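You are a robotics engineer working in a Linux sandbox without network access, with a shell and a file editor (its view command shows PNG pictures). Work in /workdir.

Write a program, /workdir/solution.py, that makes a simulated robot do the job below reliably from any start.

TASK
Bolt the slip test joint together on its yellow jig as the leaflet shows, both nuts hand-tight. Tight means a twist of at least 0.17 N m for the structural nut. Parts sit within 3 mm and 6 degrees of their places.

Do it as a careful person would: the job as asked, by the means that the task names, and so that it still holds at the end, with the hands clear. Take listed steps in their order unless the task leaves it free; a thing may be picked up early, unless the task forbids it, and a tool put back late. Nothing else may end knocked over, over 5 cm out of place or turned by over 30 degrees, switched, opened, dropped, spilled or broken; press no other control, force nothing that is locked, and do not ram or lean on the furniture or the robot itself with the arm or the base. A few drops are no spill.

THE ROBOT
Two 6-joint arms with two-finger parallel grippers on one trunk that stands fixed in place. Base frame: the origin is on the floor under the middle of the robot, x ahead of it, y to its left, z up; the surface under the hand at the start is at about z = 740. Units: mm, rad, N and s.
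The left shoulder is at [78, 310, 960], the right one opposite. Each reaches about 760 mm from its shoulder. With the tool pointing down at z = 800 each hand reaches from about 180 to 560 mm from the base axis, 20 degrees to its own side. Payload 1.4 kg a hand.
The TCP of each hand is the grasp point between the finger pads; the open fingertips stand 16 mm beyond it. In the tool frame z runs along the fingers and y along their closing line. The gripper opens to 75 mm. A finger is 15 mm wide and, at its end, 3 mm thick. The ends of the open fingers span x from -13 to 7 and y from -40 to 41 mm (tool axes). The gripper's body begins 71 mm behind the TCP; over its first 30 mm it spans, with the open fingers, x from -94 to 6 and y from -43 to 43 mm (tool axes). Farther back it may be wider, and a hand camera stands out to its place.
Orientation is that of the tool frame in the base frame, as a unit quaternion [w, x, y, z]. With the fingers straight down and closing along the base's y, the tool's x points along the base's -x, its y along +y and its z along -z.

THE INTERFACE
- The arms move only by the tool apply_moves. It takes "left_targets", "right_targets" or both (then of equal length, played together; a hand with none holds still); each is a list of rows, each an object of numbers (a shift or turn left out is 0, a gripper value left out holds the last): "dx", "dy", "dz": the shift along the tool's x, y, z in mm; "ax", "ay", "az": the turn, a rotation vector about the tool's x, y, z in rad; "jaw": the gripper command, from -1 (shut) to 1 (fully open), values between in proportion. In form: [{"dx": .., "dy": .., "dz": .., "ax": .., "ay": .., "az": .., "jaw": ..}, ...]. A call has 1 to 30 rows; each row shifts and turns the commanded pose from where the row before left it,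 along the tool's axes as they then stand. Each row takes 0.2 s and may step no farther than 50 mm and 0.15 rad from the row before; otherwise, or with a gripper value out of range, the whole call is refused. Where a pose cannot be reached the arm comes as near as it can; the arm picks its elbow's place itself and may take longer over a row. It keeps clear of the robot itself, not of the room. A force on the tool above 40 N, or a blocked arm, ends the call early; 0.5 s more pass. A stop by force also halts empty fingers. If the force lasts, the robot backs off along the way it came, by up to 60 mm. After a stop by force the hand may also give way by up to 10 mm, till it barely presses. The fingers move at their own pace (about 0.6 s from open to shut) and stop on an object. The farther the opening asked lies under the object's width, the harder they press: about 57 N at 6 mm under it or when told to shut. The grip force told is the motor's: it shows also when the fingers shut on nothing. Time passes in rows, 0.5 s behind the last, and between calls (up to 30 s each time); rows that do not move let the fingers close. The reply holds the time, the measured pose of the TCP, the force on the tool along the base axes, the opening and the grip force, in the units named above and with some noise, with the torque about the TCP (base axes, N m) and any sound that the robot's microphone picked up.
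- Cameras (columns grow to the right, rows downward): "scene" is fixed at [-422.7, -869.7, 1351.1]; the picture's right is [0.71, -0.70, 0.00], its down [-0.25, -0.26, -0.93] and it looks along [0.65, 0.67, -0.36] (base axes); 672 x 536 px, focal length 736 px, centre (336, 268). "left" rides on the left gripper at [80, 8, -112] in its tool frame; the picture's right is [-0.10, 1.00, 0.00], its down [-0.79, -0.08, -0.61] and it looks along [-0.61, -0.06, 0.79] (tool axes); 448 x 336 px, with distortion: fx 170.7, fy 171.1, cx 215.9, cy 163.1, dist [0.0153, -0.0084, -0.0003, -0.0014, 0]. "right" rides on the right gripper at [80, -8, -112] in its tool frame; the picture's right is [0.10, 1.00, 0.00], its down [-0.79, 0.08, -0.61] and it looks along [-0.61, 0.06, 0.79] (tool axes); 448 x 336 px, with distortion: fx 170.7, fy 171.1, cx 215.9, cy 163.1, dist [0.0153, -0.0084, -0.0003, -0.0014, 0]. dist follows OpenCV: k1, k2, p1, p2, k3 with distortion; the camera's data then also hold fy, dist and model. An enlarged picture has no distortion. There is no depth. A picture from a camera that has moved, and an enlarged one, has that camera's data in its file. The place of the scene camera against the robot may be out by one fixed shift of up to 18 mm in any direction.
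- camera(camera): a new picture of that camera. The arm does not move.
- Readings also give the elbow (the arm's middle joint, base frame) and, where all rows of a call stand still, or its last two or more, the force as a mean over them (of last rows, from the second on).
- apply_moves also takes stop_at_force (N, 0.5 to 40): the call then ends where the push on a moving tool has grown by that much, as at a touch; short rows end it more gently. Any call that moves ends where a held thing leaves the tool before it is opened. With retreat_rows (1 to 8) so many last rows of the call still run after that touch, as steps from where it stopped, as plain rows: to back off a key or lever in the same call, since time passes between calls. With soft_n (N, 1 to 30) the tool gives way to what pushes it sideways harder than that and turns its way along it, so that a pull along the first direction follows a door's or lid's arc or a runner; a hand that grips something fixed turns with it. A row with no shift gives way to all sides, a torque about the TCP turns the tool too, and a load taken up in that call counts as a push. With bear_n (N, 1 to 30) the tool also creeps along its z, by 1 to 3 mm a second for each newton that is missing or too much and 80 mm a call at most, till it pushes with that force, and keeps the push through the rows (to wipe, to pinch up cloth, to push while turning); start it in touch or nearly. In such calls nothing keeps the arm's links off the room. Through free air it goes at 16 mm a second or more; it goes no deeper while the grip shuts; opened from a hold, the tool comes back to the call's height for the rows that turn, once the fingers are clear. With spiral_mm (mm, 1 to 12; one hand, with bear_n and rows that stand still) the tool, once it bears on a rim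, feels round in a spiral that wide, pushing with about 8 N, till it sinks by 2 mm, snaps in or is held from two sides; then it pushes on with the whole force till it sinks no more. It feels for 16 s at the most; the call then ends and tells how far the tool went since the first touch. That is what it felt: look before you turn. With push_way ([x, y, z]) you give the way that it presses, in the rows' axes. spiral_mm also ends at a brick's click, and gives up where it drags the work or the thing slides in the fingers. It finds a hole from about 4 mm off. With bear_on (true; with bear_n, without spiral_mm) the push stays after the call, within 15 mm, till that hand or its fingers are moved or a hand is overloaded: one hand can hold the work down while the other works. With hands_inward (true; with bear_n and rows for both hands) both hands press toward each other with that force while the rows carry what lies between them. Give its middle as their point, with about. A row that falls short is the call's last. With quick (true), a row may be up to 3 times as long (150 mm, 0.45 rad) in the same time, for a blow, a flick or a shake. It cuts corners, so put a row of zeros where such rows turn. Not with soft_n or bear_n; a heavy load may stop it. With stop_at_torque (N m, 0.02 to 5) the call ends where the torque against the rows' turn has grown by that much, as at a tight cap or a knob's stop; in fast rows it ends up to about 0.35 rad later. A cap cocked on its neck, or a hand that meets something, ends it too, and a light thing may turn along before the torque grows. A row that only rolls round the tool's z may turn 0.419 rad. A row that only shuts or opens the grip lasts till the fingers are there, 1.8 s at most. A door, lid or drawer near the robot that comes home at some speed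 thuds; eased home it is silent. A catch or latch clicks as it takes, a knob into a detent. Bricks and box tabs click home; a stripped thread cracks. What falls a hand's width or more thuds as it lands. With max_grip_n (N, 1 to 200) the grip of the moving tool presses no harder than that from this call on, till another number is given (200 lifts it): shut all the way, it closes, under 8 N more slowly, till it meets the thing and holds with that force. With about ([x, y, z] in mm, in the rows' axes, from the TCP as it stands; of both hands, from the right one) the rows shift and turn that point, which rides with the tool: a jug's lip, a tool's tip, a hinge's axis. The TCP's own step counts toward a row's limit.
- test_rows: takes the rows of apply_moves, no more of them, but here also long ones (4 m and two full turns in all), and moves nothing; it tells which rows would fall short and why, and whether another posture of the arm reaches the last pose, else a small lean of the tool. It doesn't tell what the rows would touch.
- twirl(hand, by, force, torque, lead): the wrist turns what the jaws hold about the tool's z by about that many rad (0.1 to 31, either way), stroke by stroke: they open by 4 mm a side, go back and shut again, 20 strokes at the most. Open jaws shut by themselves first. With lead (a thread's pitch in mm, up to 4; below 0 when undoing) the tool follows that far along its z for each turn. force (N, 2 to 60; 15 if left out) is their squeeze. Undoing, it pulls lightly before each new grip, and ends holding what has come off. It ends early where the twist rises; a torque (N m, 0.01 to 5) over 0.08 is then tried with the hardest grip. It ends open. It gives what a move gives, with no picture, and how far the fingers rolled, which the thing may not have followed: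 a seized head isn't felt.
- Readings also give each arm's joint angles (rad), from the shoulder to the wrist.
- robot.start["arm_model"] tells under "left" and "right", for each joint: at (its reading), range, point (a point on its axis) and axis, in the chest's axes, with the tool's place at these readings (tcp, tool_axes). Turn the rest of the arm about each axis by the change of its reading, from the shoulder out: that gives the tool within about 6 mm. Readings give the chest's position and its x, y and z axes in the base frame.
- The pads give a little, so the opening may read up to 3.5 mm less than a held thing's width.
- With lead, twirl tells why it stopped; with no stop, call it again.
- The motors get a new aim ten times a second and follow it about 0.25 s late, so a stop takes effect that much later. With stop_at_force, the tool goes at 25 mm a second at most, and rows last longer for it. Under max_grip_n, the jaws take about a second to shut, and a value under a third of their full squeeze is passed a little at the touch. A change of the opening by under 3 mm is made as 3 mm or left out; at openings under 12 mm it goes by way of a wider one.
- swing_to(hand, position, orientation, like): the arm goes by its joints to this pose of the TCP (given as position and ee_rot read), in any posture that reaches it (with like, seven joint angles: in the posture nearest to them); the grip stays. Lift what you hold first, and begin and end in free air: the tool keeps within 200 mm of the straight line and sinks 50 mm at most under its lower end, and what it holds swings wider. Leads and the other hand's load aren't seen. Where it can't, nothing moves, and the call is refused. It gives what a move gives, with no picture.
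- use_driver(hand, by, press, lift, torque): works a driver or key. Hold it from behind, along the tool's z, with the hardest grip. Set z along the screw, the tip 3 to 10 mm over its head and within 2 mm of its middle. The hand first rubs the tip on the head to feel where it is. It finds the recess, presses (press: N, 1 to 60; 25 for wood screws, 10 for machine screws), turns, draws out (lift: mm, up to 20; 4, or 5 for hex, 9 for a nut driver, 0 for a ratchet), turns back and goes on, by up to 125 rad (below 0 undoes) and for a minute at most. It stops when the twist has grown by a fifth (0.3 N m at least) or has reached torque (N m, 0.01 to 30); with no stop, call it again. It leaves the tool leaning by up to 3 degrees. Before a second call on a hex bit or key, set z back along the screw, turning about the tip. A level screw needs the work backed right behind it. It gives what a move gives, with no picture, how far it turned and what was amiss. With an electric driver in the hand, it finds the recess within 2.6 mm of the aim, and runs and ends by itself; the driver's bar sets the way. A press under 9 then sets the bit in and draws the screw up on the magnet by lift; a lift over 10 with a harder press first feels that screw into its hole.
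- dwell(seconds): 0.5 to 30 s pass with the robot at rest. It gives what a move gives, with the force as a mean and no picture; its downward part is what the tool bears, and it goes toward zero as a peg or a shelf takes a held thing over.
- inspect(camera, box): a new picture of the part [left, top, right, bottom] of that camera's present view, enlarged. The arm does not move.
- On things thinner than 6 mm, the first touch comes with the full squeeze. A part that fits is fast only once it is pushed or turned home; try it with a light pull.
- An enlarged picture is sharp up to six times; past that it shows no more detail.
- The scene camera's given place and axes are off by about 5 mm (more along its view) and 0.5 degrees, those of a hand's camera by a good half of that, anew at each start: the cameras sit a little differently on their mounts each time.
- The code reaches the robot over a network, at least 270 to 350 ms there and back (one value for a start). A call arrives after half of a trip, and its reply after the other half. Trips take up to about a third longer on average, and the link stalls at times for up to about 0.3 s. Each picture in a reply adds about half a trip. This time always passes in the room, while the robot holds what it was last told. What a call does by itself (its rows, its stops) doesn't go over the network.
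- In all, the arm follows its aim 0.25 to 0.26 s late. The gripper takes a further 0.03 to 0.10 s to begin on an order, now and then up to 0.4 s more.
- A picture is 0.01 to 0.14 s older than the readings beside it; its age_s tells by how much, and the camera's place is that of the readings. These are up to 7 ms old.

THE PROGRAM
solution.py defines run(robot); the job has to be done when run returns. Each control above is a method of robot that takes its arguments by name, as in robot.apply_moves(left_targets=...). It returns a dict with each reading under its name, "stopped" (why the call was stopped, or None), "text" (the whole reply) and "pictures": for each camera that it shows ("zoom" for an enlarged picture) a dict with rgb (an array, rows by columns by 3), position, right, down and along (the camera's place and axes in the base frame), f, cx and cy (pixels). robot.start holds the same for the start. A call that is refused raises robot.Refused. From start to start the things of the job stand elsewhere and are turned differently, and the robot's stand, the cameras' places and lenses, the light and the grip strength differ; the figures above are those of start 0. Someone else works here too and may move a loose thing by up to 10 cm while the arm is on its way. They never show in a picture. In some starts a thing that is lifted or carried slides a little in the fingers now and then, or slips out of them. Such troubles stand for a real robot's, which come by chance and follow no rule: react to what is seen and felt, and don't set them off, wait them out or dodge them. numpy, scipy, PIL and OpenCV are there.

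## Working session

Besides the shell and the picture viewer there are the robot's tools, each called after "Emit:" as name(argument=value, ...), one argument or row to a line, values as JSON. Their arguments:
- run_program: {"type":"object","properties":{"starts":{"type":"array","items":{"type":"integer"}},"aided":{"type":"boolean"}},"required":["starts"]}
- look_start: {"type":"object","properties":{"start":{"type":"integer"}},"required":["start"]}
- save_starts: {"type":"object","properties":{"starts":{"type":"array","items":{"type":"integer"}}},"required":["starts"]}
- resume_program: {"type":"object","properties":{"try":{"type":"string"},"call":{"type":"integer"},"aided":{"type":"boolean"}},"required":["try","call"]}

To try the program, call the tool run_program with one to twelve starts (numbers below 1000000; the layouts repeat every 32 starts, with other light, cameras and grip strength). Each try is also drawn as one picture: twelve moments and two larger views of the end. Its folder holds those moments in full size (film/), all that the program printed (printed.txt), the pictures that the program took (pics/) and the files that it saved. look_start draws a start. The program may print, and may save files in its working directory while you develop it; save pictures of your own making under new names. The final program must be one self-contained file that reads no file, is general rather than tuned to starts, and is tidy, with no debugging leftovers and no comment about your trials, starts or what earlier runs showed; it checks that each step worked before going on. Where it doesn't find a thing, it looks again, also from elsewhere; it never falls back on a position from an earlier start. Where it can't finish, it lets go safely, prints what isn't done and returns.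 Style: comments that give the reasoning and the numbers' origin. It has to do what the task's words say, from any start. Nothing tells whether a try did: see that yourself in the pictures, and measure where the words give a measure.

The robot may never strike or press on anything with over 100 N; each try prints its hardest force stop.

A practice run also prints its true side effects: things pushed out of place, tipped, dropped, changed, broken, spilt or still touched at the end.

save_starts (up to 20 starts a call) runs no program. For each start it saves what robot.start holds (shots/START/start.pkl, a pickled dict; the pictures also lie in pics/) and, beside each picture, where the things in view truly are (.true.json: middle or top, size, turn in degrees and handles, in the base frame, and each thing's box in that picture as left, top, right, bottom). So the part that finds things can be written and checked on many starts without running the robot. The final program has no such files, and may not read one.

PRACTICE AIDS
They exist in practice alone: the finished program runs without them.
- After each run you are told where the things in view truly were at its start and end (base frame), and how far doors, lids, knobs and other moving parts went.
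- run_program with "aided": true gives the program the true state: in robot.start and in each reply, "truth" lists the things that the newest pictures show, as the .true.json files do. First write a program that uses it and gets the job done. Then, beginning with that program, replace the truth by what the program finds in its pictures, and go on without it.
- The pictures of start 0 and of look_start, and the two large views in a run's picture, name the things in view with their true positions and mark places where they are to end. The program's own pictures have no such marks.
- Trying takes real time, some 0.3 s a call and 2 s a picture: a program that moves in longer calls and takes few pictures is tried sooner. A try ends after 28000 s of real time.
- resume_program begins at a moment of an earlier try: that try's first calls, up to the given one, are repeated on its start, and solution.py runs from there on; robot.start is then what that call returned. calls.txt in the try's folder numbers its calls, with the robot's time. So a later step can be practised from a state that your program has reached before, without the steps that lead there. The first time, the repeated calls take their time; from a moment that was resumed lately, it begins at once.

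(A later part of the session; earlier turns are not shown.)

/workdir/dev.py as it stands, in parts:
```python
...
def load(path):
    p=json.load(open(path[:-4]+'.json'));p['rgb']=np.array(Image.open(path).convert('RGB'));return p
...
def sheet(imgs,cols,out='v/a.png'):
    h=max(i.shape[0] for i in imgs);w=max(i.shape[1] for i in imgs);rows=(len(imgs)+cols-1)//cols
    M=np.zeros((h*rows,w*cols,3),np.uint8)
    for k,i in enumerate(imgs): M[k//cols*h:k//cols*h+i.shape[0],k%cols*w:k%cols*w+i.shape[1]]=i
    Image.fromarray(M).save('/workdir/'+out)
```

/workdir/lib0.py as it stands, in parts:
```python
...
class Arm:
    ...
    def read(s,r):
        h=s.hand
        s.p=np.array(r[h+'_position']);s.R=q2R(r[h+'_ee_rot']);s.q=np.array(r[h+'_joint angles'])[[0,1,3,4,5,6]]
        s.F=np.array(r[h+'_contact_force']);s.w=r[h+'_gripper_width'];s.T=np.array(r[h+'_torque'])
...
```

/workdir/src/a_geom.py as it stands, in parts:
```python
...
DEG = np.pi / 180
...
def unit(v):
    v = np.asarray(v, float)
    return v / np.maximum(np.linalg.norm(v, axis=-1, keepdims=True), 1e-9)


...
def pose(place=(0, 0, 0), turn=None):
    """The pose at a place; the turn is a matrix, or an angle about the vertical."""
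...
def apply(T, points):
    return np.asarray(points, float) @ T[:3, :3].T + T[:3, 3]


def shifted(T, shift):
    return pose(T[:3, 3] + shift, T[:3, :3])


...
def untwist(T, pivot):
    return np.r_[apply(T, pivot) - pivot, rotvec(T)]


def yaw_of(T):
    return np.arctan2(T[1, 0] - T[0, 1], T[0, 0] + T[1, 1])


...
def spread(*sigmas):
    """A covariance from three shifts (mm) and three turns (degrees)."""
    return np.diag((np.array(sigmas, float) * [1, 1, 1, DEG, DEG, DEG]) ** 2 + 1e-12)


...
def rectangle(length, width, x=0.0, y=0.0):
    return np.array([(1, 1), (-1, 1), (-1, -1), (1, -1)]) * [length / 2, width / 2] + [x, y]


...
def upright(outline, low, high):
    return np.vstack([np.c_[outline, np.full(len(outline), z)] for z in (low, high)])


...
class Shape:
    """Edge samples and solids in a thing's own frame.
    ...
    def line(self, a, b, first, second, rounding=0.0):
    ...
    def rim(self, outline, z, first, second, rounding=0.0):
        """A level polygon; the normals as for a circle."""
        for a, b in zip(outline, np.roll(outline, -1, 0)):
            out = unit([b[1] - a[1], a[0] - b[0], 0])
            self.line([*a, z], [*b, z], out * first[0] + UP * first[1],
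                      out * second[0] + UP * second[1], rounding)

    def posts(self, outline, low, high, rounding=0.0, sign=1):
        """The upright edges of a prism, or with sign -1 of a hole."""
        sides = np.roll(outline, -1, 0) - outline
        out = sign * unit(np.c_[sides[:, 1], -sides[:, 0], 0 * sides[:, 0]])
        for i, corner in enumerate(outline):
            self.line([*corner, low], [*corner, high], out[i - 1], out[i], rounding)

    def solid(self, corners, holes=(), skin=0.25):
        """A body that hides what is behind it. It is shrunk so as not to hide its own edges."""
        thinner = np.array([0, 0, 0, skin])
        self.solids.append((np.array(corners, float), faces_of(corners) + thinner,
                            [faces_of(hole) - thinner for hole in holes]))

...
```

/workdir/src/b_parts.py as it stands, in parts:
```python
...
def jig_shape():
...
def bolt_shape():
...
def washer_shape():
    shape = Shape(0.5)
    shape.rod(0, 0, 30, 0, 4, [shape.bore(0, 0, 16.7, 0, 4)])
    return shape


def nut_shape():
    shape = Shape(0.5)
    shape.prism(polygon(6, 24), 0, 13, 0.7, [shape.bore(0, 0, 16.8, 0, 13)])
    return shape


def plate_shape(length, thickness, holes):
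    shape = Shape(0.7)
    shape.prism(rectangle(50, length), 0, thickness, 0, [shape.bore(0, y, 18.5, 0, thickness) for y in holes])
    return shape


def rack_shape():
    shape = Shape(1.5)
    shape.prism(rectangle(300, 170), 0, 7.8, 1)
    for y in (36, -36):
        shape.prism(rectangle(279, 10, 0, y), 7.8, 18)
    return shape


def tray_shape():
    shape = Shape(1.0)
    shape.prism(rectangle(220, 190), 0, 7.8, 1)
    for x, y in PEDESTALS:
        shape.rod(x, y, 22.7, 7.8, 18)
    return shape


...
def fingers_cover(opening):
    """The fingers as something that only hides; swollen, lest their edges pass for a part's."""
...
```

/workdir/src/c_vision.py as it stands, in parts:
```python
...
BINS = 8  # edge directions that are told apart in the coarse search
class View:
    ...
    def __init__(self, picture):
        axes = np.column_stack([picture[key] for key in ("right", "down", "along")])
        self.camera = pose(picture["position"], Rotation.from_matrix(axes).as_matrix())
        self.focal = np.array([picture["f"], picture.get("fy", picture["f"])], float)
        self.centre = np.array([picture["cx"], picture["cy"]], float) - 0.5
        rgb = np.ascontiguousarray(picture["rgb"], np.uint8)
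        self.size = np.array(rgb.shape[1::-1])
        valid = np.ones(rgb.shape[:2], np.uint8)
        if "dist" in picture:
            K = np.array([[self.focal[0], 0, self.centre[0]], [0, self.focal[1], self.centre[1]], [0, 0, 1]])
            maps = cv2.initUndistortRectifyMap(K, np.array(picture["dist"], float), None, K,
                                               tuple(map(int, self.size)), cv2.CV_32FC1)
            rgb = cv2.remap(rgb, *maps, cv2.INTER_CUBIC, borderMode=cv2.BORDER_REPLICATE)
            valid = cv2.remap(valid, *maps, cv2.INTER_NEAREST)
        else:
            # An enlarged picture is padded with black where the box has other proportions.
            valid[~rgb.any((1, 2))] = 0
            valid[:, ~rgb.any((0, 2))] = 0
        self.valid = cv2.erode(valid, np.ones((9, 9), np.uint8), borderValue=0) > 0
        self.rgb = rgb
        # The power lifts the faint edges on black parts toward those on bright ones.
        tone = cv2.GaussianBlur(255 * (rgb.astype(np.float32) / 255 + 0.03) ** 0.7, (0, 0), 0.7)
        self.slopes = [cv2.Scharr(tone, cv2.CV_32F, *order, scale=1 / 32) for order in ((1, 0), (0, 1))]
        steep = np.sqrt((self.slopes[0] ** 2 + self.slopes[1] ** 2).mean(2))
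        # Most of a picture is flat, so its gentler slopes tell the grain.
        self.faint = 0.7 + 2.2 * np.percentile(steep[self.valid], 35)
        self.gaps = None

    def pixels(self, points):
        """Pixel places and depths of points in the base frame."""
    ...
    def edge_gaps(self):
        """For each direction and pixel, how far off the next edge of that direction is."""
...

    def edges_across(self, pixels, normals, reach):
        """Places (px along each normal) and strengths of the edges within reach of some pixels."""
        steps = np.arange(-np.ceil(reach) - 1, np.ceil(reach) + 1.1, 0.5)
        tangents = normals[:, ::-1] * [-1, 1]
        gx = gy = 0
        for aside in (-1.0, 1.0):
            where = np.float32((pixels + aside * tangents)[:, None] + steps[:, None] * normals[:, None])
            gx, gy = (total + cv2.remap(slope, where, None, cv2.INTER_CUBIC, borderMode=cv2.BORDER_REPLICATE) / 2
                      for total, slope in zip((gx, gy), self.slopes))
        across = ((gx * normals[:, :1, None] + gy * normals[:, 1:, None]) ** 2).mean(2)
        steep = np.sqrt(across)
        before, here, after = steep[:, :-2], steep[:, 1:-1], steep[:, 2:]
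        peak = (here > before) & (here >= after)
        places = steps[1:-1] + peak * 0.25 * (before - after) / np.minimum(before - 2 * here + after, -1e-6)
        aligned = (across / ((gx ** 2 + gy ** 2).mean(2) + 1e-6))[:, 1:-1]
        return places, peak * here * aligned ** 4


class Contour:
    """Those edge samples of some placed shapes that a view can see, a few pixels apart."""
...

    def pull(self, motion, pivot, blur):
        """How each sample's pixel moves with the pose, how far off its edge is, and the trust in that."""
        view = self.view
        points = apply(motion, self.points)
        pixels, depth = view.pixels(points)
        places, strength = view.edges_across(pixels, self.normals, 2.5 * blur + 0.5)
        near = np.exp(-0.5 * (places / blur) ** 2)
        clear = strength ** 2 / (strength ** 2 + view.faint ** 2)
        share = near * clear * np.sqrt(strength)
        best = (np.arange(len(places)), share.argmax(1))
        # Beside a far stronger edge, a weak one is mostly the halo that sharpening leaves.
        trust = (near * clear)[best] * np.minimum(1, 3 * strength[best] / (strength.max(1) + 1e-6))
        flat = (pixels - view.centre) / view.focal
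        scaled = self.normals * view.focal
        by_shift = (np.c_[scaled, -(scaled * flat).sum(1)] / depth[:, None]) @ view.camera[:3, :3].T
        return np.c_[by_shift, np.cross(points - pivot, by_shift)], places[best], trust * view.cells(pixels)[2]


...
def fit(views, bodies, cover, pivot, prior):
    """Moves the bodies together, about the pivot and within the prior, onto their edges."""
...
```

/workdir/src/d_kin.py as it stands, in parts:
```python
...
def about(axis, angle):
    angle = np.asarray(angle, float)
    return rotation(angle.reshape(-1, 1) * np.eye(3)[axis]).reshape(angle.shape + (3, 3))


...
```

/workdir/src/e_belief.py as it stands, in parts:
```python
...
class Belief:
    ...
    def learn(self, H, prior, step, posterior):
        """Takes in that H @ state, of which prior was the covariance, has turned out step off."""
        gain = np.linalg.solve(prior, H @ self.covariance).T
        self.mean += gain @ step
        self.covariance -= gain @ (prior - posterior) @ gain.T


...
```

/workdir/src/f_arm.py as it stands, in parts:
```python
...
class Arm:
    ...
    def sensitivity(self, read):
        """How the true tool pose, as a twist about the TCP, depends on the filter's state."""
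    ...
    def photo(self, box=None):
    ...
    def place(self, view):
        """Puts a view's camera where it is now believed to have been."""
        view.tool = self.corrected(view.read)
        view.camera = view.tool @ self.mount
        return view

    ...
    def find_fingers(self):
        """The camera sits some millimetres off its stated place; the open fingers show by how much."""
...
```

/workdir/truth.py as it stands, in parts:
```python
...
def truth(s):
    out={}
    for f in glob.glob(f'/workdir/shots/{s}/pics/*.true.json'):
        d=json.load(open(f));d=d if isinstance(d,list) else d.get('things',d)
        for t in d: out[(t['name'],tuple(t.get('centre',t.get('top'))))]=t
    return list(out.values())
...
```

```bash
cd /workdir && cat src/f_arm.py; for f in build.py rec.py x_survey.py dev.py truth.py cal.py mont.py; do echo "### $f"; cat $f; done
```

```text
# ---------------------------------------------------------------------------
# An arm with its hand and camera. Callers give and get true poses; what the
# motors read, and what they are told so as to read that, stays in here.
# ---------------------------------------------------------------------------

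FULLY_OPEN = 75.0
ROW_KEYS = ("dx", "dy", "dz", "ax", "ay", "az")
# The readings are off by some degrees: taken as an offset of each joint (rad), a bending of
# each joint under weight (rad per N m), and the small errors of the camera's and the arm's mounts.
OFFSETS = np.array([1.0, 1.2, 1.2, 1.5, 1.5, 1.5]) * DEG
BENDING = np.array([0.0, 0.12, 0.2, 0.6, 0.6, 0.6]) * DEG
MOUNTS = np.array([1.0, 1.0, 2.0, 0.3 * DEG, 0.3 * DEG, 0.3 * DEG])
# What that leaves is a smooth function of the posture, taken as a sum of random waves,
# and a little play in the gears that holds only near the present posture.
WAVES = np.random.default_rng(1).normal(size=(50, 6)) / 0.8
RIPPLE = np.array([1.3, 1.3, 1.3, 0.25 * DEG, 0.25 * DEG, 0.25 * DEG])
PLAY = spread(0.6, 0.6, 0.6, 0.1, 0.1, 0.1)


class Halted(Exception):
    """A move ended early: by force, at the end of the arm's reach, or as the load slipped out."""


def straight(start, goal):
    """Poses along a straight line with an even turn."""
    turn = rotvec(goal[:3, :3] @ start[:3, :3].T)
    share = np.linspace(0, 1, 12)[:, None]
    return poses(start[:3, 3] + share * (goal[:3, 3] - start[:3, 3]), rotation(share * turn) @ start[:3, :3])


class Arm:
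    def __init__(self, robot, side, belief):
        self.robot, self.side, self.belief = robot, side, belief
        self.chain = Chain(robot.start, side)
        self.note(robot.start)
        self.aim = self.read
        self.lead = np.zeros(6)  # how far the aim must lead the reading, against sag and friction
        self.wide = View(robot.start["pictures"][side])
        self.stated_mount = self.mount = inverse(self.read) @ self.wide.camera
        self.mount_doubt = spread(3, 3, 4, 0.01, 0.01, 0.01)
        self.errors = belief.add(np.diag(np.r_[OFFSETS, BENDING, MOUNTS, np.tile(RIPPLE, 2 * len(WAVES))] ** 2))
        self.play = belief.add(PLAY)
        self.play_posture = self.chain.joints(self.read)[0]
        self.held, self.in_hand = None, None

    def note(self, reply):
        w, x, y, z = reply[self.side + "_ee_rot"]
        self.read = pose(reply[self.side + "_position"], Rotation.from_quat([x, y, z, w]).as_matrix())
        self.opening = float(reply[self.side + "_gripper_width"])
        self.torque = np.array(reply[self.side + "_torque"], float)

    # -- from readings to true poses ------------------------------------------------------------

    def nearness(self, q):
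        return np.exp(-((q - self.play_posture) ** 2).sum() / 0.4 ** 2)

    def sensitivity(self, read):
        """How the true tool pose, as a twist about the TCP, depends on the filter's state."""
        q = self.chain.joints(read)[0]
        J = self.chain.jacobian(q)
        torques = self.chain.weight_torques(q, self.held.kind.mass if self.held else 0.0)
        waves = np.r_[np.cos(WAVES @ q), np.sin(WAVES @ q)] / np.sqrt(len(WAVES))
        H = np.zeros((6, len(self.belief.mean)))
        H[:, self.errors] = np.c_[J, J * torques, block_diag(np.eye(3), read[:3, :3]), np.kron(waves, np.eye(6))]
        H[:, self.play] = self.nearness(q) * np.eye(6)
        return H

    def corrected(self, read):
        return twist(self.sensitivity(read) @ self.belief.mean, read[:3, 3]) @ read

    def as_read(self, T):
        read = T
        for _ in range(3):
            read = read @ inverse(self.corrected(read)) @ T
        return read

    @property
    def pose(self):
        return self.corrected(self.read)

    def margin(self, T):
        """The joints' margin (rad) at true poses."""
        return self.chain.joints(T, self.belief.mean[self.errors][:6])[1]

    # -- moving ---------------------------------------------------------------------------------

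    def send(self, aims, opening=None, **options):
        """Plays one row for each aim."""
        for first in range(0, len(aims), 30):
            chain = [self.aim] + list(aims[first:first + 30])
            steps = [inverse(a) @ b for a, b in zip(chain, chain[1:])]
            rows = [dict(zip(ROW_KEYS, map(float, [*step[:3, 3], *rotvec(step)]))) for step in steps]
            if opening is not None:
                rows[0]["jaw"] = float(np.clip(2 * opening / FULLY_OPEN - 1, -1, 1))
            reply = self.robot.apply_moves(**{self.side + "_targets": rows}, **options)
            self.note(reply)
            self.aim = chain[-1]
            reason = reply["stopped"] or next((key for key in reply if "out of reach" in key), None)
            if reason:
                self.aim, self.lead = self.read, np.zeros(6)
                raise Halted(reason)

    def aim_for(self, T):
        read = self.as_read(T)
        return twist(self.lead, read[:3, 3]) @ read

    def follow(self, path, pace=1.0, **options):
        """Goes along true poses. At full pace a row is 30 mm or 0.1 rad, less at both ends."""
        aims = np.array([self.aim] + [self.aim_for(T) for T in path[1:]])
        turns = Rotation.from_matrix(aims[:, :3, :3])
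        effort = np.hypot(np.linalg.norm(np.diff(aims[:, :3, 3], axis=0), axis=1) / 30,
                          (turns[1:] * turns[:-1].inv()).magnitude() / 0.1) / pace
        effort = np.r_[0, np.cumsum(effort + 1e-6)]
        count = int(np.ceil(effort[-1])) + (2 if effort[-1] > 2 else 0)
        strides = np.minimum(np.minimum(np.arange(count) + 1, count - np.arange(count)), 3)
        marks = np.minimum(np.cumsum(strides) / strides.sum(), 1) * effort[-1]
        places = np.column_stack([np.interp(marks, effort, aims[:, k, 3]) for k in range(3)])
        self.send(poses(places, Slerp(effort, turns)(marks).as_matrix()), **options)

    def glide(self, goal, pace=1.0, **options):
        self.follow(straight(self.corrected(twist(-self.lead, self.aim[:3, 3]) @ self.aim), goal), pace, **options)

    def miss(self, goal):
        now = self.pose
        return untwist(goal @ inverse(now), now[:3, 3])

    def home_in(self, goal, tolerance=0.6, tries=5):
        """Friction leaves the hand a millimetre or two off; the aim is moved till it is there."""
        for _ in range(tries):
            miss = self.miss(goal)
            if np.linalg.norm(miss * [1, 1, 0.5, 50, 50, 50]) < tolerance * 1.3:
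                return
            self.lead += np.clip(0.75 * miss, -np.array([8, 8, 8, 0.06, 0.06, 0.06]), [8, 8, 8, 0.06, 0.06, 0.06])
            self.send([self.aim_for(goal)])

    def set_opening(self, opening, **options):
        self.send([self.aim], opening, **options)

    # -- seeing ---------------------------------------------------------------------------------

    def photo(self, box=None):
        if box is None:
            picture = self.robot.camera(camera=self.side)["pictures"][self.side]
        else:
            picture = self.robot.inspect(camera=self.side, box=[float(v) for v in box])["pictures"]["zoom"]
        view = View(picture)
        view.read = view.camera @ inverse(self.stated_mount)
        q = self.chain.joints(view.read)[0]
        keep = self.nearness(q)
        self.belief.fade(self.play, keep, (1 - keep ** 2) * PLAY)
        self.play_posture = q
        return self.place(view)

    def place(self, view):
        """Puts a view's camera where it is now believed to have been."""
        view.tool = self.corrected(view.read)
        view.camera = view.tool @ self.mount
        return view

    def close_up(self, points, border=6):
        """An enlarged picture round some points, at most six times, in the proportions of the whole."""
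        self.wide.camera = self.pose @ self.mount
        size = self.wide.size
        pixels = np.clip(self.wide.pixels(points)[0], 0, size)
        share = np.clip(((np.ptp(pixels, axis=0) + 2 * border) / size).max(), 1 / 6, 0.99)
        half = size * share / 2
        middle = np.clip((pixels.min(0) + pixels.max(0)) / 2, half + 0.5, size - half - 0.5)
        return self.photo([*(middle - half), *(middle + half)])

    def find_fingers(self):
        """The camera sits some millimetres off its stated place; the open fingers show by how much."""
        tips = np.vstack([finger_rings(self.opening, side)[:2, 0] for side in (1, -1)])
        view = self.close_up(apply(self.pose, tips), 12)
        view.camera = self.mount
        result = fit([view], [(fingers_shape(self.opening), np.eye(4))], [], np.zeros(3), self.mount_doubt)
        if result.quality > 0.4:
            self.mount, self.mount_doubt = inverse(result.motion) @ self.mount, result.covariance
        return result.quality > 0.4
### build.py
"""build.py [tail.py ...]: solution.py = src/*.py (+ debugging tails)."""
import glob,sys
text=''.join(open(f).read() for f in sorted(glob.glob('/workdir/src/[a-z]_*.py')))
for f in sys.argv[1:]: text+='\n\n'+open(f).read()
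compile(text,'solution.py','exec')
open('/workdir/solution.py','w').write(text);print(text.count('\n'),'lines')
### rec.py
# ---- recording wrapper (development only)
import pickle as _pk, time as _tm, traceback as _tb
class _Rec:
    def __init__(s,robot):
        s._r=robot;s.start=robot.start;s.Refused=robot.Refused;s.log=[('start',{},s._slim(robot.start))];s.t=0.
    def _slim(s,r):
        r=dict(r)
        if 'pictures' in r: r['pictures']={k:{a:b for a,b in p.items() if a!='rgb'} for k,p in r['pictures'].items()}
        return r
    def __getattr__(s,name):
        f=getattr(s._r,name)
        def call(**kw):
            r=f(**kw);s.log.append((name,kw,s._slim(r)));s.t=r.get('time_s',s.t);return r
        return call
_LOGF=None;_R=None
def dbg(*a):
    _LOGF.write('%3d %6.1f '%(len(_R.log)-1,_R.t)+' '.join(str(np.round(x,2).tolist()) if isinstance(x,(np.ndarray,float)) else str(x) for x in a)+'\n');_LOGF.flush()
def deg6(v): return np.round(np.asarray(v)/[1,1,1,DEG,DEG,DEG],1)
_run=run
def run(robot):
    global _LOGF,_R
    _LOGF=open('dbg.txt','w');_R=_Rec(robot);t=_tm.time();c=_tm.process_time()
    try: _run(_R)
    finally:
        dbg('end; real %.0f s, cpu %.0f s'%(_tm.time()-t,_tm.process_time()-c));_pk.dump(_R.log,open('rec.pkl','wb'))
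### x_survey.py
def run(robot):
    B=Belief();R=Arm(robot,'right',B);L=Arm(robot,'left',B)
    T=robot.start['truth'];jy=min((-100,-50,0,50,100),key=lambda y:abs(y-255-np.mean([t['centre'][1]-35 for t in T if 'washer' in t['name']])))
    def go(A,T):
        A.follow(A.chain.forward(np.linspace(A.chain.joints(A.pose)[0],A.chain.joints(T)[0],15))[0])
    near=lambda y:pose([400,y,950],hand_turn(0,13*DEG));far=lambda y:pose([470,y,950],hand_turn(0,35*DEG))
    for A,sg,sts in((R,-1,[near(-100),near(jy-260),far(jy-260),far(jy-30)]),(L,1,[near(100),near(jy+260),far(jy+260),far(jy+60)])):
        for k,S in enumerate(sts):
            if A.margin(S)<.1: print('unreach',k,A.margin(S))
            go(A,S)
            if k==0: ok=A.find_fingers();dbg('fingers',ok,(A.mount-A.stated_mount)[:3,3])
            A.photo();A.photo([18,1,218,151]);A.photo([214,1,414,151])
        go(A,pose([270,sg*450,1000],DOWN))
### dev.py
import json,glob,pickle,os,sys,time
from PIL import Image
for _f in sorted(glob.glob('/workdir/src/[a-z]_*.py')): exec(compile(open(_f).read(),_f,'exec'))
np.set_printoptions(suppress=True,linewidth=200,precision=2)
def load(path):
    p=json.load(open(path[:-4]+'.json'));p['rgb']=np.array(Image.open(path).convert('RGB'));return p
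def draw(view,bodies,cover=(),s=2,col=(255,0,255),img=None,limit=1500):
    if img is None: img=cv2.resize(view.rgb,None,fx=s,fy=s,interpolation=cv2.INTER_CUBIC)
    c=Contour(view,bodies,cover,limit)
    if len(c):
        for u in view.pixels(c.points)[0]: cv2.circle(img,(int(((u[0]+.5)*s-.5)*16),int(((u[1]+.5)*s-.5)*16)),10,col,-1,cv2.LINE_AA,4)
    return img
def sheet(imgs,cols,out='v/a.png'):
    h=max(i.shape[0] for i in imgs);w=max(i.shape[1] for i in imgs);rows=(len(imgs)+cols-1)//cols
    M=np.zeros((h*rows,w*cols,3),np.uint8)
    for k,i in enumerate(imgs): M[k//cols*h:k//cols*h+i.shape[0],k%cols*w:k%cols*w+i.shape[1]]=i
    Image.fromarray(M).save('/workdir/'+out)
### truth.py
import json,glob,numpy as np
def truth(s):
    out={}
    for f in glob.glob(f'/workdir/shots/{s}/pics/*.true.json'):
        d=json.load(open(f));d=d if isinstance(d,list) else d.get('things',d)
        for t in d: out[(t['name'],tuple(t.get('centre',t.get('top'))))]=t
    return list(out.values())
if __name__=='__main__':
    print(truth(0)[0])
    for s in range(32):
        T=truth(s);g=lambda n:[t for t in T if n in t['name']]
        jy=g('jig')[0]['centre'][1] if g('jig') else np.nan
        f=lambda n:' '.join('(%d,%d%s)'%(t['centre'][0],t['centre'][1]-(jy if jy==jy else 0),'' if n!='structural bolt' else ',%d'%t['centre'][2]) for t in g(n))
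        print(s,jy,'bolt',f('structural bolt'),'nut',f('nut'),'tray',f('bolt board'),'tub',f('tub'),'rack',f('plate board'))
### cal.py
from dev import *
import inspect as _i
def tune(make,items,names,steps=(.6,.3,.15),prior=spread(5,5,5,1,1,1),fixed={}):
    par={k:p.default for k,p in _i.signature(make).parameters.items()};par.update(fixed)
    def ev(par,upd=False):
        S=make(**par);q=0
        for it in items:
            v,T,cover=it
            r=settle([v],[(S,T)],cover,T[:3,3],prior,np.eye(4),[(1.5,1.2,1.,.8)])
            q+=r.quality
            if upd: it[1]=r.motion@T
        return q/len(items)
    for st in steps:
        best=ev(par,True);best=ev(par)
        for n in names:
            for sg in(1,-1):
                imp=False
                while True:
                    p=dict(par);p[n]+=sg*st;q=ev(p)
                    if q>best+1e-4: best=q;par=p;imp=True
                    else:break
                if imp: ev(par,True);best=ev(par);break
        print(st,round(best,4),{n:round(par[n],2) for n in names},flush=True)
    return par
### mont.py
import sys
from PIL import Image
def mont(files,out,cols,scale=1.0):
    ims=[Image.open(f).convert('RGB') for f in files]
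    w=max(i.width for i in ims);h=max(i.height for i in ims)
    w=int(w*scale);h=int(h*scale)
    rows=(len(ims)+cols-1)//cols
    M=Image.new('RGB',(w*cols,h*rows))
    for k,i in enumerate(ims):
        M.paste(i.resize((int(i.width*scale),int(i.height*scale)),Image.LANCZOS),((k%cols)*w,(k//cols)*h))
    M.save(out)
if __name__=='__main__':
    mont(sys.argv[4:],sys.argv[1],int(sys.argv[2]),float(sys.argv[3]))
```

View /workdir/v/a.png

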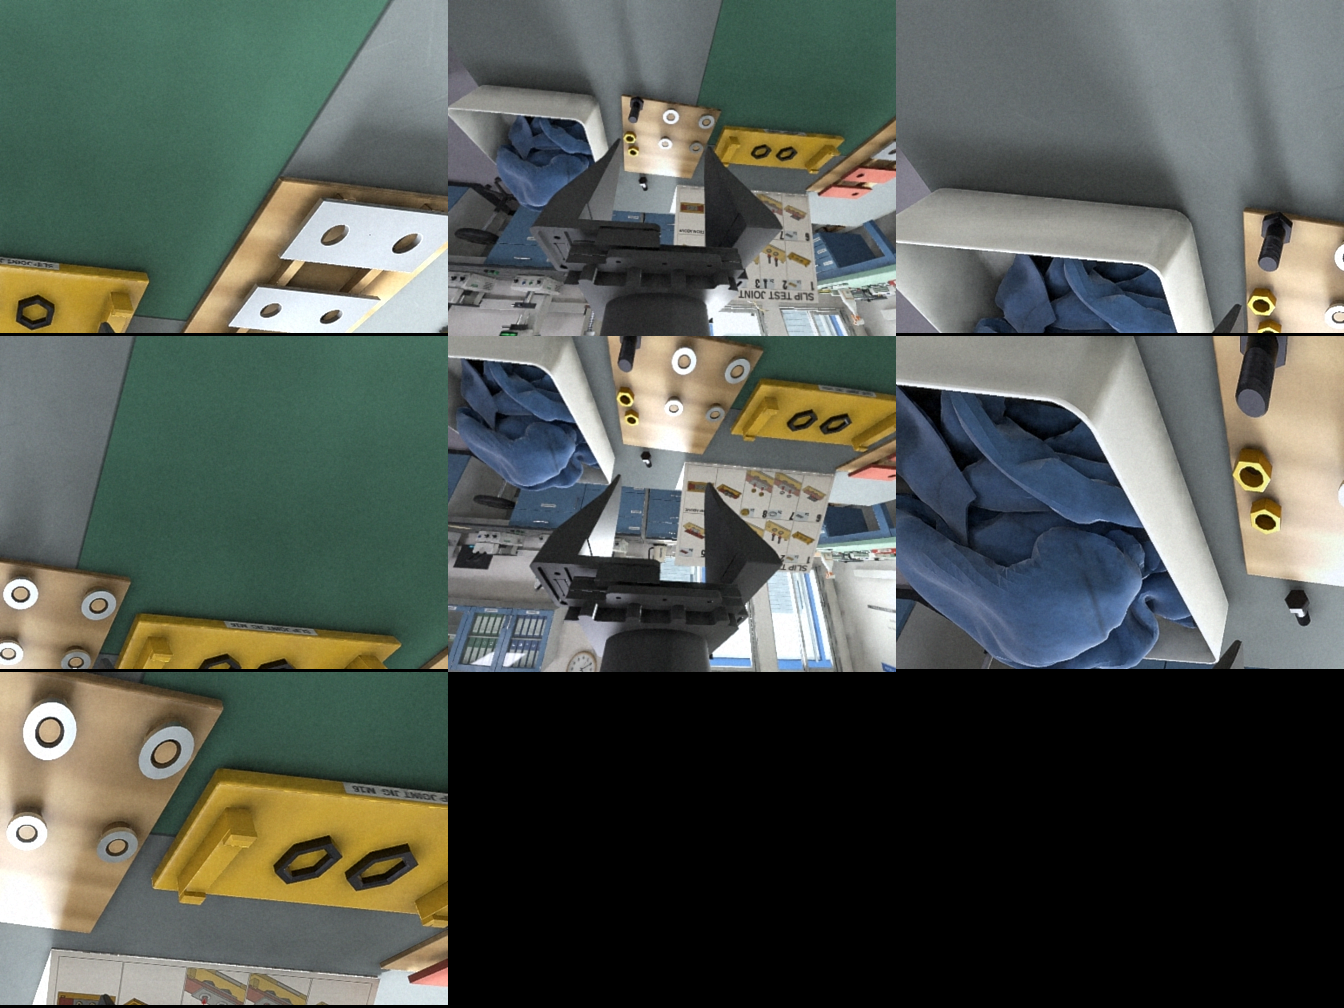

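```bash
cd /workdir && ls runs/009_start24/pics | head -60 | tr '\n' ' '; python truth.py | head -40
```

```text
000_left.json 000_left.png 000_right.json 000_right.png 000_scene.json 000_scene.png 002_zoom.json 002_zoom.png 003_right.json 003_right.png 005_zoom.json 005_zoom.png 006_zoom.json 006_zoom.png 008_right.json 008_right.png 009_zoom.json 009_zoom.png 010_zoom.json 010_zoom.png 013_right.json 013_right.png 014_zoom.json 014_zoom.png 015_zoom.json 015_zoom.png 018_right.json 018_right.png 019_zoom.json 019_zoom.png 020_zoom.json 020_zoom.png 024_zoom.json 024_zoom.png 025_left.json 025_left.png 027_zoom.json 027_zoom.png 028_zoom.json 028_zoom.png 030_left.json 030_left.png 031_zoom.json 031_zoom.png 032_zoom.json 032_zoom.png 035_left.json 035_left.png 036_zoom.json 036_zoom.png 037_zoom.json 037_zoom.png 039_left.json 039_left.png 040_zoom.json 040_zoom.png 041_zoom.json 041_zoom.png {'name': 'cover plate', 'centre': [425.0, 186.0, 761.0], 'size': [116.0, 50.0, 6.0], 'yaw': -91.0, 'tilt': 0, 'foot_top_z': [758.0, 764.0], 'box': [90, 141, 144, 160]}
0 nan bolt (360,-270,768) (722,-269,750) nut (494,-373) (539,-373) tray (568,-307) tub (605,-538) rack 
1 50.0 bolt (759,-262,768) (724,-343,768) nut (497,-333) (581,-330) tray  tub (605,-488) rack (555,243)
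2 nan bolt (716,-390,750) (403,-299,768) nut (490,-375) (580,-375) tray (560,-305) tub (605,-538) rack 
3 nan bolt (655,-309,776) (383,-313,768) nut (488,-404) (564,-429) tray (548,-359) tub  rack (548,196)
4 0.0 bolt (664,-72,768) (644,-331,776) nut (490,-325) (550,-323) tray  tub (605,-488) rack (551,286)
5 0.0 bolt (784,-279,768) (649,-61,768) nut (488,-331) (578,-327) tray  tub (605,-488) rack (547,276)
6 nan bolt (649,-361,776) (411,-407,768) nut (495,-425) (584,-419) tray (560,-350) tub  rack 
7 nan bolt (634,150,768) (389,-301,768) nut (490,-325) (580,-325) tray  tub (605,-488) rack (547,282)
8 nan bolt (726,-264,768) (369,-160,768) nut (524,-277) (580,-271) tray  tub (605,-438) rack (546,303)
9 nan bolt (386,-224,768) (641,-179,776) nut (490,-325) (572,-334) tray (560,-255) tub (605,-488) rack 
10 0.0 bolt (751,-278,768) (665,-204,776) nut (507,-317) (592,-334) tray  tub (605,-488) rack (545,300)
11 nan bolt (659,-67,768) (409,-305,768) nut (504,-328) (579,-312) tray  tub (605,-488) rack (548,280)
12 nan bolt (396,-277,768) (416,-207,768) nut (500,-267) (590,-267) tray (570,-197) tub (605,-438) rack 
13 0.0 bolt (376,-303,768) (629,-309,776) nut (514,-311) (562,-319) tray  tub (605,-488) rack (546,243)
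14 nan bolt (658,-91,768) (403,-347,768) nut (490,-325) (544,-313) tray (560,-255) tub (605,-488) rack 
15 nan bolt (403,-443,768) (657,-117,768) nut (527,-376) (574,-369) tray (553,-299) tub (605,-538) rack 
16 0.0 bolt (793,-226,768) (410,-283,768) nut (490,-325) (580,-325) tray  tub (605,-488) rack (551,276)
17 50.0 bolt (666,-81,768) (704,-244,768) nut (521,-322) (567,-331) tray  tub (605,-488) rack (554,275)
18 nan bolt (665,-92,768) (373,-283,768) nut (528,-311) (580,-325) tray (560,-255) tub (605,-488) rack 
19 nan bolt (638,-93,768) (660,-270,776) nut (514,-330) (566,-326) tray (559,-254) tub (605,-488) rack 
20 0.0 bolt (733,-263,768) (655,-116,768) nut (527,-324) (580,-325) tray  tub (605,-488) rack (550,269)
21 nan bolt (638,-82,768) (365,-165,768) nut (490,-275) (580,-275) tray  tub (605,-438) rack (558,285)
22 nan bolt (747,-245,768) (655,-277,776) nut (491,-284) (580,-275) tray  tub (605,-438) rack (553,310)
23 100.0 bolt (409,-227,768) (634,-170,776) nut (500,-330) (580,-325) tray  tub (605,-488) rack (547,255)
24 nan bolt (464,-409,776) (731,-396,750) nut (543,-426) (585,-421) tray (569,-350) tub (605,-588) rack 
25 nan bolt (644,-341,776) (380,-318,768) nut (490,-325) (580,-325) tray (560,-255) tub (605,-488) rack 
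26 0.0 bolt (625,-342,776) (702,-267,768) nut (490,-325) (580,-325) tray  tub (605,-488) rack (551,275)
27 50.0 bolt (647,-105,768) (772,-239,768) nut (489,-330) (579,-327) tray  tub (605,-488) rack (555,265)
28 nan bolt (677,121,768) (661,-276,776) nut (486,-262) (534,-270) tray (558,-194) tub (605,-438) rack 
29 0.0 bolt (657,121,768) (649,-332,776) nut (496,-314) (539,-323) tray  tub (605,-488) rack (548,287)
30 0.0 bolt (609,-187,776) (655,-74,768) nut (490,-325) (566,-331) tray  tub (605,-488) rack (553,247)
31 nan bolt (659,-128,768) (458,-391,776) nut (534,-380) (580,-375) tray  tub (605,-538) rack (545,209)
```

```bash
cd /workdir && python - <<'E'
from dev import *
from truth import truth
for t in truth(16):
    if t['name'] not in('cover plate','pull plate') and 'washer' not in t['name']: print({k:v for k,v in t.items() if k!='box'})
ims=[]
for s in (16,1,7,28):
    fs=sorted(glob.glob(f'runs/009_start{s}/pics/*_right.png'))
    ims.append(cv2.resize(load(fs[-1])['rgb'][::-1,::-1],None,fx=1.5,fy=1.5))
sheet(ims,2)
E
```

```text
{'name': 'structural bolt', 'centre': [793.0, -226.0, 768.0], 'size': [24.0, 28.0, 56.0], 'yaw': 104.0, 'tilt': 0, 'foot_top_z': [740.0, 796.0]}
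{'name': 'structural bolt', 'centre': [410.0, -283.0, 768.0], 'size': [24.0, 28.0, 56.0], 'yaw': -23.0, 'tilt': 0, 'foot_top_z': [740.0, 796.0]}
{'name': 'structural nut', 'centre': [490.0, -325.0, 754.0], 'size': [24.0, 28.0, 13.0], 'yaw': -90.0, 'tilt': 0, 'foot_top_z': [748.0, 761.0]}
{'name': 'structural nut', 'centre': [580.0, -325.0, 754.0], 'size': [24.0, 28.0, 13.0], 'yaw': -90.0, 'tilt': 0, 'foot_top_z': [748.0, 761.0]}
{'name': 'plate board', 'centre': [551.0, 276.0, 749.0], 'size': [170.0, 300.0, 18.0], 'yaw': -90.0, 'tilt': 0, 'foot_top_z': [740.0, 758.0]}
{'name': 'slip joint jig', 'centre': [550.0, 0.0, 762.0], 'size': [260.0, 100.0, 43.0], 'yaw': -90.0, 'tilt': 0, 'foot_top_z': [740.0, 783.0]}
{'name': 'blue t-shirt', 'centre': [611.0, -484.0, 790.0], 'corners': [[712.0, -390.0, 759.0], [516.0, -404.0, 749.0], [494.0, -529.0, 756.0], [697.0, -571.0, 815.0]], 'top_z': 886.0, 'own_corners': [[653.0, -388.0, 746.0], [635.0, -418.0, 745.0], [571.0, -387.0, 774.0], [585.0, -389.0, 748.0]], 'lies_open': 0.12, 'neck': [590.0, -540.0, 825.0]}
{'name': 'laundry tub', 'centre': [605.0, -488.0, 780.0], 'size': [210.0, 290.0, 80.0], 'yaw': -90.0, 'tilt': 0, 'foot_top_z': [740.0, 820.0]}
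```

View /workdir/v/a.png

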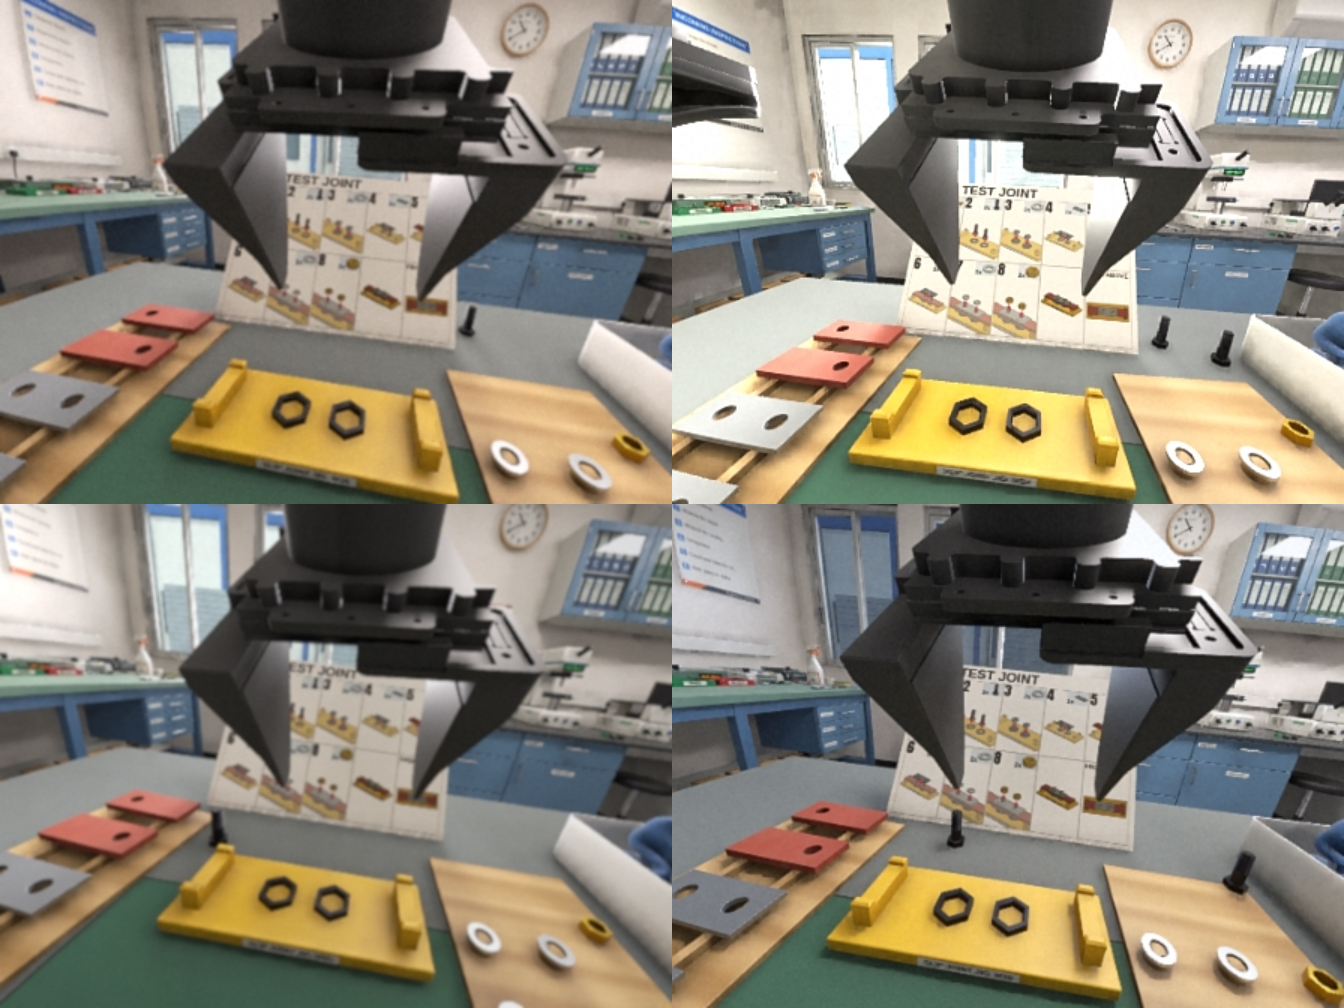

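```bash
cd /workdir && cat >> src/b_parts.py <<'E'


def tub_shape(length=290.0, width=210.0, height=80.0, corner=12.0, taper=0.0):
    """The laundry tub, with room over its middle for what is heaped in it."""
    shape = Shape(2.0)
    shape.rim(rectangle(length, width), height, (1, 0), (0, 1))
    shape.rim(rectangle(length - taper, width - taper), 0, (1, 0), (0, -1))
    shape.posts(rectangle(length, width), 0, height, corner)
    shape.solid(upright(rectangle(length, width), 0, height), skin=6.0)
    shape.solid(upright(rectangle(length - 70, width - 70), 0, 150), skin=30.0)
    return shape


def leaflet_shape(width=420.0, length=297.0, lean=20.0):
    """A card that leans away from the robot; its origin is the middle of its foot."""
    shape = Shape(2.0)
    up = np.array([np.sin(lean * DEG), 0, np.cos(lean * DEG)])
    left = np.array([0, width / 2, 0])
    face = np.cross(up, unit(left))
    shape.line(-left, left, face, -up)
    shape.line(length * up - left, length * up + left, face, up)
    for side in (left, -left):
        shape.line(side, side + length * up, face, side)
    marks = np.linspace(0, length, 7)
    for low, high in zip(marks, marks[1:]):
        shape.solid([side + mark * up - depth * face for side in (left, -left) for mark in (low, high)
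                     for depth in (0, 3)])
    return shape
E
cat > src/g_scene.py <<'E'

# ---------------------------------------------------------------------------
# What is on the table: finding it, keeping track of it, and keeping clear of it.
# ---------------------------------------------------------------------------

TABLE = 740.0
GOOD_FIT = 0.45  # share of a shape's edges that must be found; wrong places reach about 0.35
PICTURE_NOISE = spread(0.3, 0.3, 0.3, 0.15, 0.15, 0.15)


class Kind:
    """What all things of one sort share.

    They look the same after a turn by 2 pi / alike. Each stance is a way in which they
    can rest, given as their pose over a point of the surface that bears them.
    """

    def __init__(self, name, shape, alike, mass=0.0, stances=(np.eye(4),)):
        self.name, self.shape, self.alike, self.mass, self.stances = name, shape, alike, mass, stances
        self.corners = np.vstack([corners for corners, _, _ in shape.solids])
        self.middle = (self.corners.min(0) + self.corners.max(0)) / 2
        self.radius = np.linalg.norm(self.corners - self.middle, axis=1).max()


# A lying bolt rests on its head and its tip, 12 and 8 mm from its axis and 43 mm apart.
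LYING = pose((-23, 0, 12.9), about(1, np.pi / 2 + np.arctan(4 / 43)) @ about(2, np.pi / 2))

# The masses (kg) are those of steel.
JIG = Kind("jig", jig_shape(), 2)
TRAY = Kind("tray", tray_shape(), 1)
RACK = Kind("rack", rack_shape(), 2)
TUB = Kind("tub", tub_shape(), 2)
LEAFLET = Kind("leaflet", leaflet_shape(), 1)
BOLT = Kind("bolt", bolt_shape(), 6, 0.11, (np.eye(4), LYING))
WASHER = Kind("washer", washer_shape(), 36, 0.015)
NUT = Kind("nut", nut_shape(), 6, 0.03)
COVER = Kind("cover plate", plate_shape(116, 6, (30, -30)), 2, 0.25)
PULL = Kind("pull plate", plate_shape(120, 10, (32,)), 1, 0.45)


class Ground:
    """The height of whatever stands on the table, on a grid of 1 mm."""

    CORNER, SIZE = np.array([0.0, -900.0]), np.array([1100, 1800])

    def __init__(self, bodies):
        self.heights = np.full(self.SIZE, TABLE, np.float32)
        solids = [apply(T, corners) for shape, T in bodies for corners, _, _ in shape.solids]
        for corners in sorted(solids, key=lambda corners: corners[:, 2].max()):
            hull = cv2.convexHull(np.int32(16 * (corners[:, :2] - self.CORNER)[:, ::-1]).copy())
            cv2.fillConvexPoly(self.heights, hull, float(corners[:, 2].max()), shift=4)
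        self.swollen = {0: self.heights}

    def under(self, points, reach=0):
        """The greatest height within reach (mm) of some points."""
        if reach not in self.swollen:
            disc = cv2.getStructuringElement(cv2.MORPH_ELLIPSE, (2 * reach + 1,) * 2)
            self.swollen[reach] = cv2.dilate(self.heights, disc)
        cells = np.clip(points[..., :2] - self.CORNER + 0.5, 0, self.SIZE - 1).astype(int)
        return self.swollen[reach][cells[..., 0], cells[..., 1]]


def sweep(view, ground, kind, stance, yaws, area, stride):
    """The likeliest poses of a kind of thing in an area (x from, x to, y from, y to), best first."""
    floor = apply(stance, kind.corners)[:, :2]
    low, high = floor.min(0) + 2, floor.max(0) - 2
    feet = np.array([(x, y, 0) for x in np.linspace(low[0], high[0], 3) for y in np.linspace(low[1], high[1], 15)])
    ticks = np.arange(-45, 45, stride) + stride / 2
    patch = np.array([(x, y, 0) for x in ticks for y in ticks])
    found = []
    for x in np.arange(area[0] + 45, area[1] + 45, 90):
        for y in np.arange(area[2] + 45, area[3] + 45, 90):
            middle = np.array([x, y, TABLE + 8])
            places = middle + patch
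            pixels, depth = view.pixels(places)
            places = places[view.cells(pixels)[2] & (depth > 50)]
            if not len(places):
                continue
            # The edges that face the camera hardly change within one patch, so they are worked out once.
            anchor = places[len(places) // 2].copy()
            blur = max(1.4, 0.55 * stride * view.focal[0] / np.linalg.norm(anchor - view.camera[:3, 3]))
            for yaw in yaws:
                T = pose(anchor, yaw) @ stance
                contour = Contour(view, [(kind.shape, T)], limit=70 + kind.radius)
                if len(contour) < 15:
                    continue
                bearing = feet @ about(2, yaw).T if kind.radius > 40 else feet[len(feet) // 2][None]
                places[:, 2] = ground.under(places[:, None] + bearing).max(1)
                scores = contour.shift_scores(places - anchor, blur) * (places[:, 2] < TABLE + 60)
                for _ in range(3):
                    best = scores.argmax()
                    found.append((scores[best], shifted(T, places[best] - anchor)))
                    scores[np.linalg.norm(places - places[best], axis=1) < 15] = 0
    kept = []
    for score, T in sorted(found, key=lambda item: -item[0]):
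        apart = [np.linalg.norm(apply(T, kind.middle) - apply(other, kind.middle)) for _, other in kept]
        if score > 0.15 and len(kept) < 8 and min(apart, default=99) > 15:
            kept.append((score, T))
    return kept


class Scene:
    def __init__(self, belief):
        self.belief = belief
        self.things = []

    def known(self, kind=None):
        return [thing for thing in self.things if thing.origin is not None and kind in (None, thing.kind)]

    def ground(self, but=()):
        return Ground([thing.body for thing in self.known() if thing not in but])

    def cover(self, arm, view, but=()):
        """All that might hide something in a view."""
        bodies = [thing.body for thing in self.known() if thing not in but]
        if arm.held is not None and arm.held not in but:
            bodies.append((arm.held.kind.shape, view.tool @ arm.in_hand))
        return bodies + [(fingers_cover(arm.opening), view.tool)]

    def measure(self, arm, view, thing):
        """Fits a thing near where it is believed to be, and learns from it if it is there."""
        pivot = thing.pose[:3, 3]
        lever = np.eye(6)
        lever[:3, 3:] = np.cross(np.eye(3), pivot - arm.place(view).tool[:3, 3]).T
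        H = -lever @ arm.sensitivity(view.read)
        H[:, thing.block] += np.eye(6)
        prior = H @ self.belief.covariance @ H.T + PICTURE_NOISE
        result = fit([view], [thing.body], self.cover(arm, view, [thing]), pivot, prior)
        if result.quality > GOOD_FIT and result.count > 25:
            self.belief.learn(H, prior, untwist(result.motion, pivot), result.covariance)
            arm.place(view)
        return result
E
python - <<'E'
import re
p='/workdir/src/c_vision.py';s=open(p).read()
s=s.replace('''        self.gaps = None

    def pixels''','''        self.gaps, self.evidence = None, {}

    def pixels''')
s=s.replace('''    def edges_across(''','''    def edge_evidence(self, blur):
        """Nearness to an edge of each direction, less what is usual round there: clutter counts nothing."""
        blur = round(2 * blur) / 2
        if blur not in self.evidence:
            near = np.exp(-0.5 * (self.edge_gaps() / blur) ** 2)
            usual = np.array([cv2.blur(layer, (int(20 * blur),) * 2) for layer in near])
            self.evidence[blur] = np.float32((near - usual) * self.valid)
        return self.evidence[blur]

    def edges_across(''')
s=s.replace('''    def pull(self''','''    def shift_scores(self, shifts, blur):
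        """For many shifts, the mean evidence of edges under the samples."""
        direction = np.round(np.arctan2(self.normals[:, 1], self.normals[:, 0]) * BINS / np.pi).astype(int) % BINS
        row, column, _ = self.view.cells(self.view.pixels(self.points + shifts[:, None])[0])
        return self.view.edge_evidence(blur)[direction, row, column].mean(1)

    def pull(self''')
open(p,'w').write(s)
E
cat > off.py <<'E'
"""offline harness on run 009"""
from dev import *
from truth import truth
class FR:
    def __init__(s,d):
        s.log=pickle.load(open(d+'/rec.pkl','rb'));s.start=s.log[0][2]
        for k in s.start['pictures']: s.start['pictures'][k]['rgb']=load(f'{d}/pics/000_{k}.png')['rgb']
        s.next=None
    def camera(s,camera): return {'pictures':{camera:load(s.next)}}
    def inspect(s,camera,box): return {'pictures':{'zoom':load(s.next)}}
def setup(st,run='009'):
    d=f'runs/{run}_start{st}';r=FR(d);B=Belief()
    fs=[f for f in sorted(glob.glob(d+'/pics/*.png')) if '/000_' not in f]
    arms={};files={}
    for side,part in(('right',fs[:13]),('left',fs[13:])):
        A=Arm(r,side,B);r.next=part[0];A.find_fingers();arms[side]=A;files[side]=part[1:]
    return r,B,arms,files
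def shot(r,A,f):
    r.next=f;return A.photo(None if 'zoom' not in f else [0,0,1,1])
STARTS=(0,2,24,1,16,7,28,3,15,23,26,10)
E
python - <<'E'
from off import *
print([ (t['top_z']) for s in range(32) for t in truth(s) if 'shirt' in t['name']])
for st in STARTS[:6]:
    r,B,arms,files=setup(st);A=arms['right'];v=shot(r,A,files['right'][0]);G=Ground([])
    t=time.time();c=sweep(v,G,JIG,np.eye(4),np.arange(-30,31,5)*DEG,(300,750,-360,360),7)
    print(st,round(time.time()-t,1),[(round(float(s),2),T[:2,3].round().tolist(),round(yaw_of(T)/DEG)) for s,T in c[:3]])
E
```

```text
[886.0, 886.0, 886.0, 886.0, 886.0, 886.0, 886.0, 886.0, 886.0, 886.0, 886.0, 886.0, 886.0, 886.0, 886.0, 886.0, 886.0, 886.0, 886.0, 886.0, 886.0, 886.0, 886.0, 886.0, 886.0, 886.0, 886.0, 886.0, 886.0, 886.0]
0 4.1 [(0.39, [532.0, -66.0], 10), (0.23, [540.0, -120.0], 10), (0.2, [518.0, -10.0], 10)]
2 4.1 [(0.56, [560.0, -44.0], 5), (0.23, [560.0, -100.0], 5), (0.22, [554.0, 18.0], 5)]
24 2.9 [(0.47, [554.0, -92.0], 0), (0.25, [554.0, -148.0], 0), (0.22, [554.0, -24.0], 0)]
1 3.4 [(0.37, [532.0, 38.0], 0), (0.19, [532.0, 100.0], -5), (0.19, [532.0, -16.0], 5)]
16 4.0 [(0.51, [546.0, -10.0], -5), (0.28, [546.0, -66.0], 0), (0.22, [560.0, -2.0], -5)]
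7 4.1 [(0.34, [568.0, 10.0], -5), (0.27, [574.0, 24.0], 0), (0.2, [560.0, -52.0], -5)]
```

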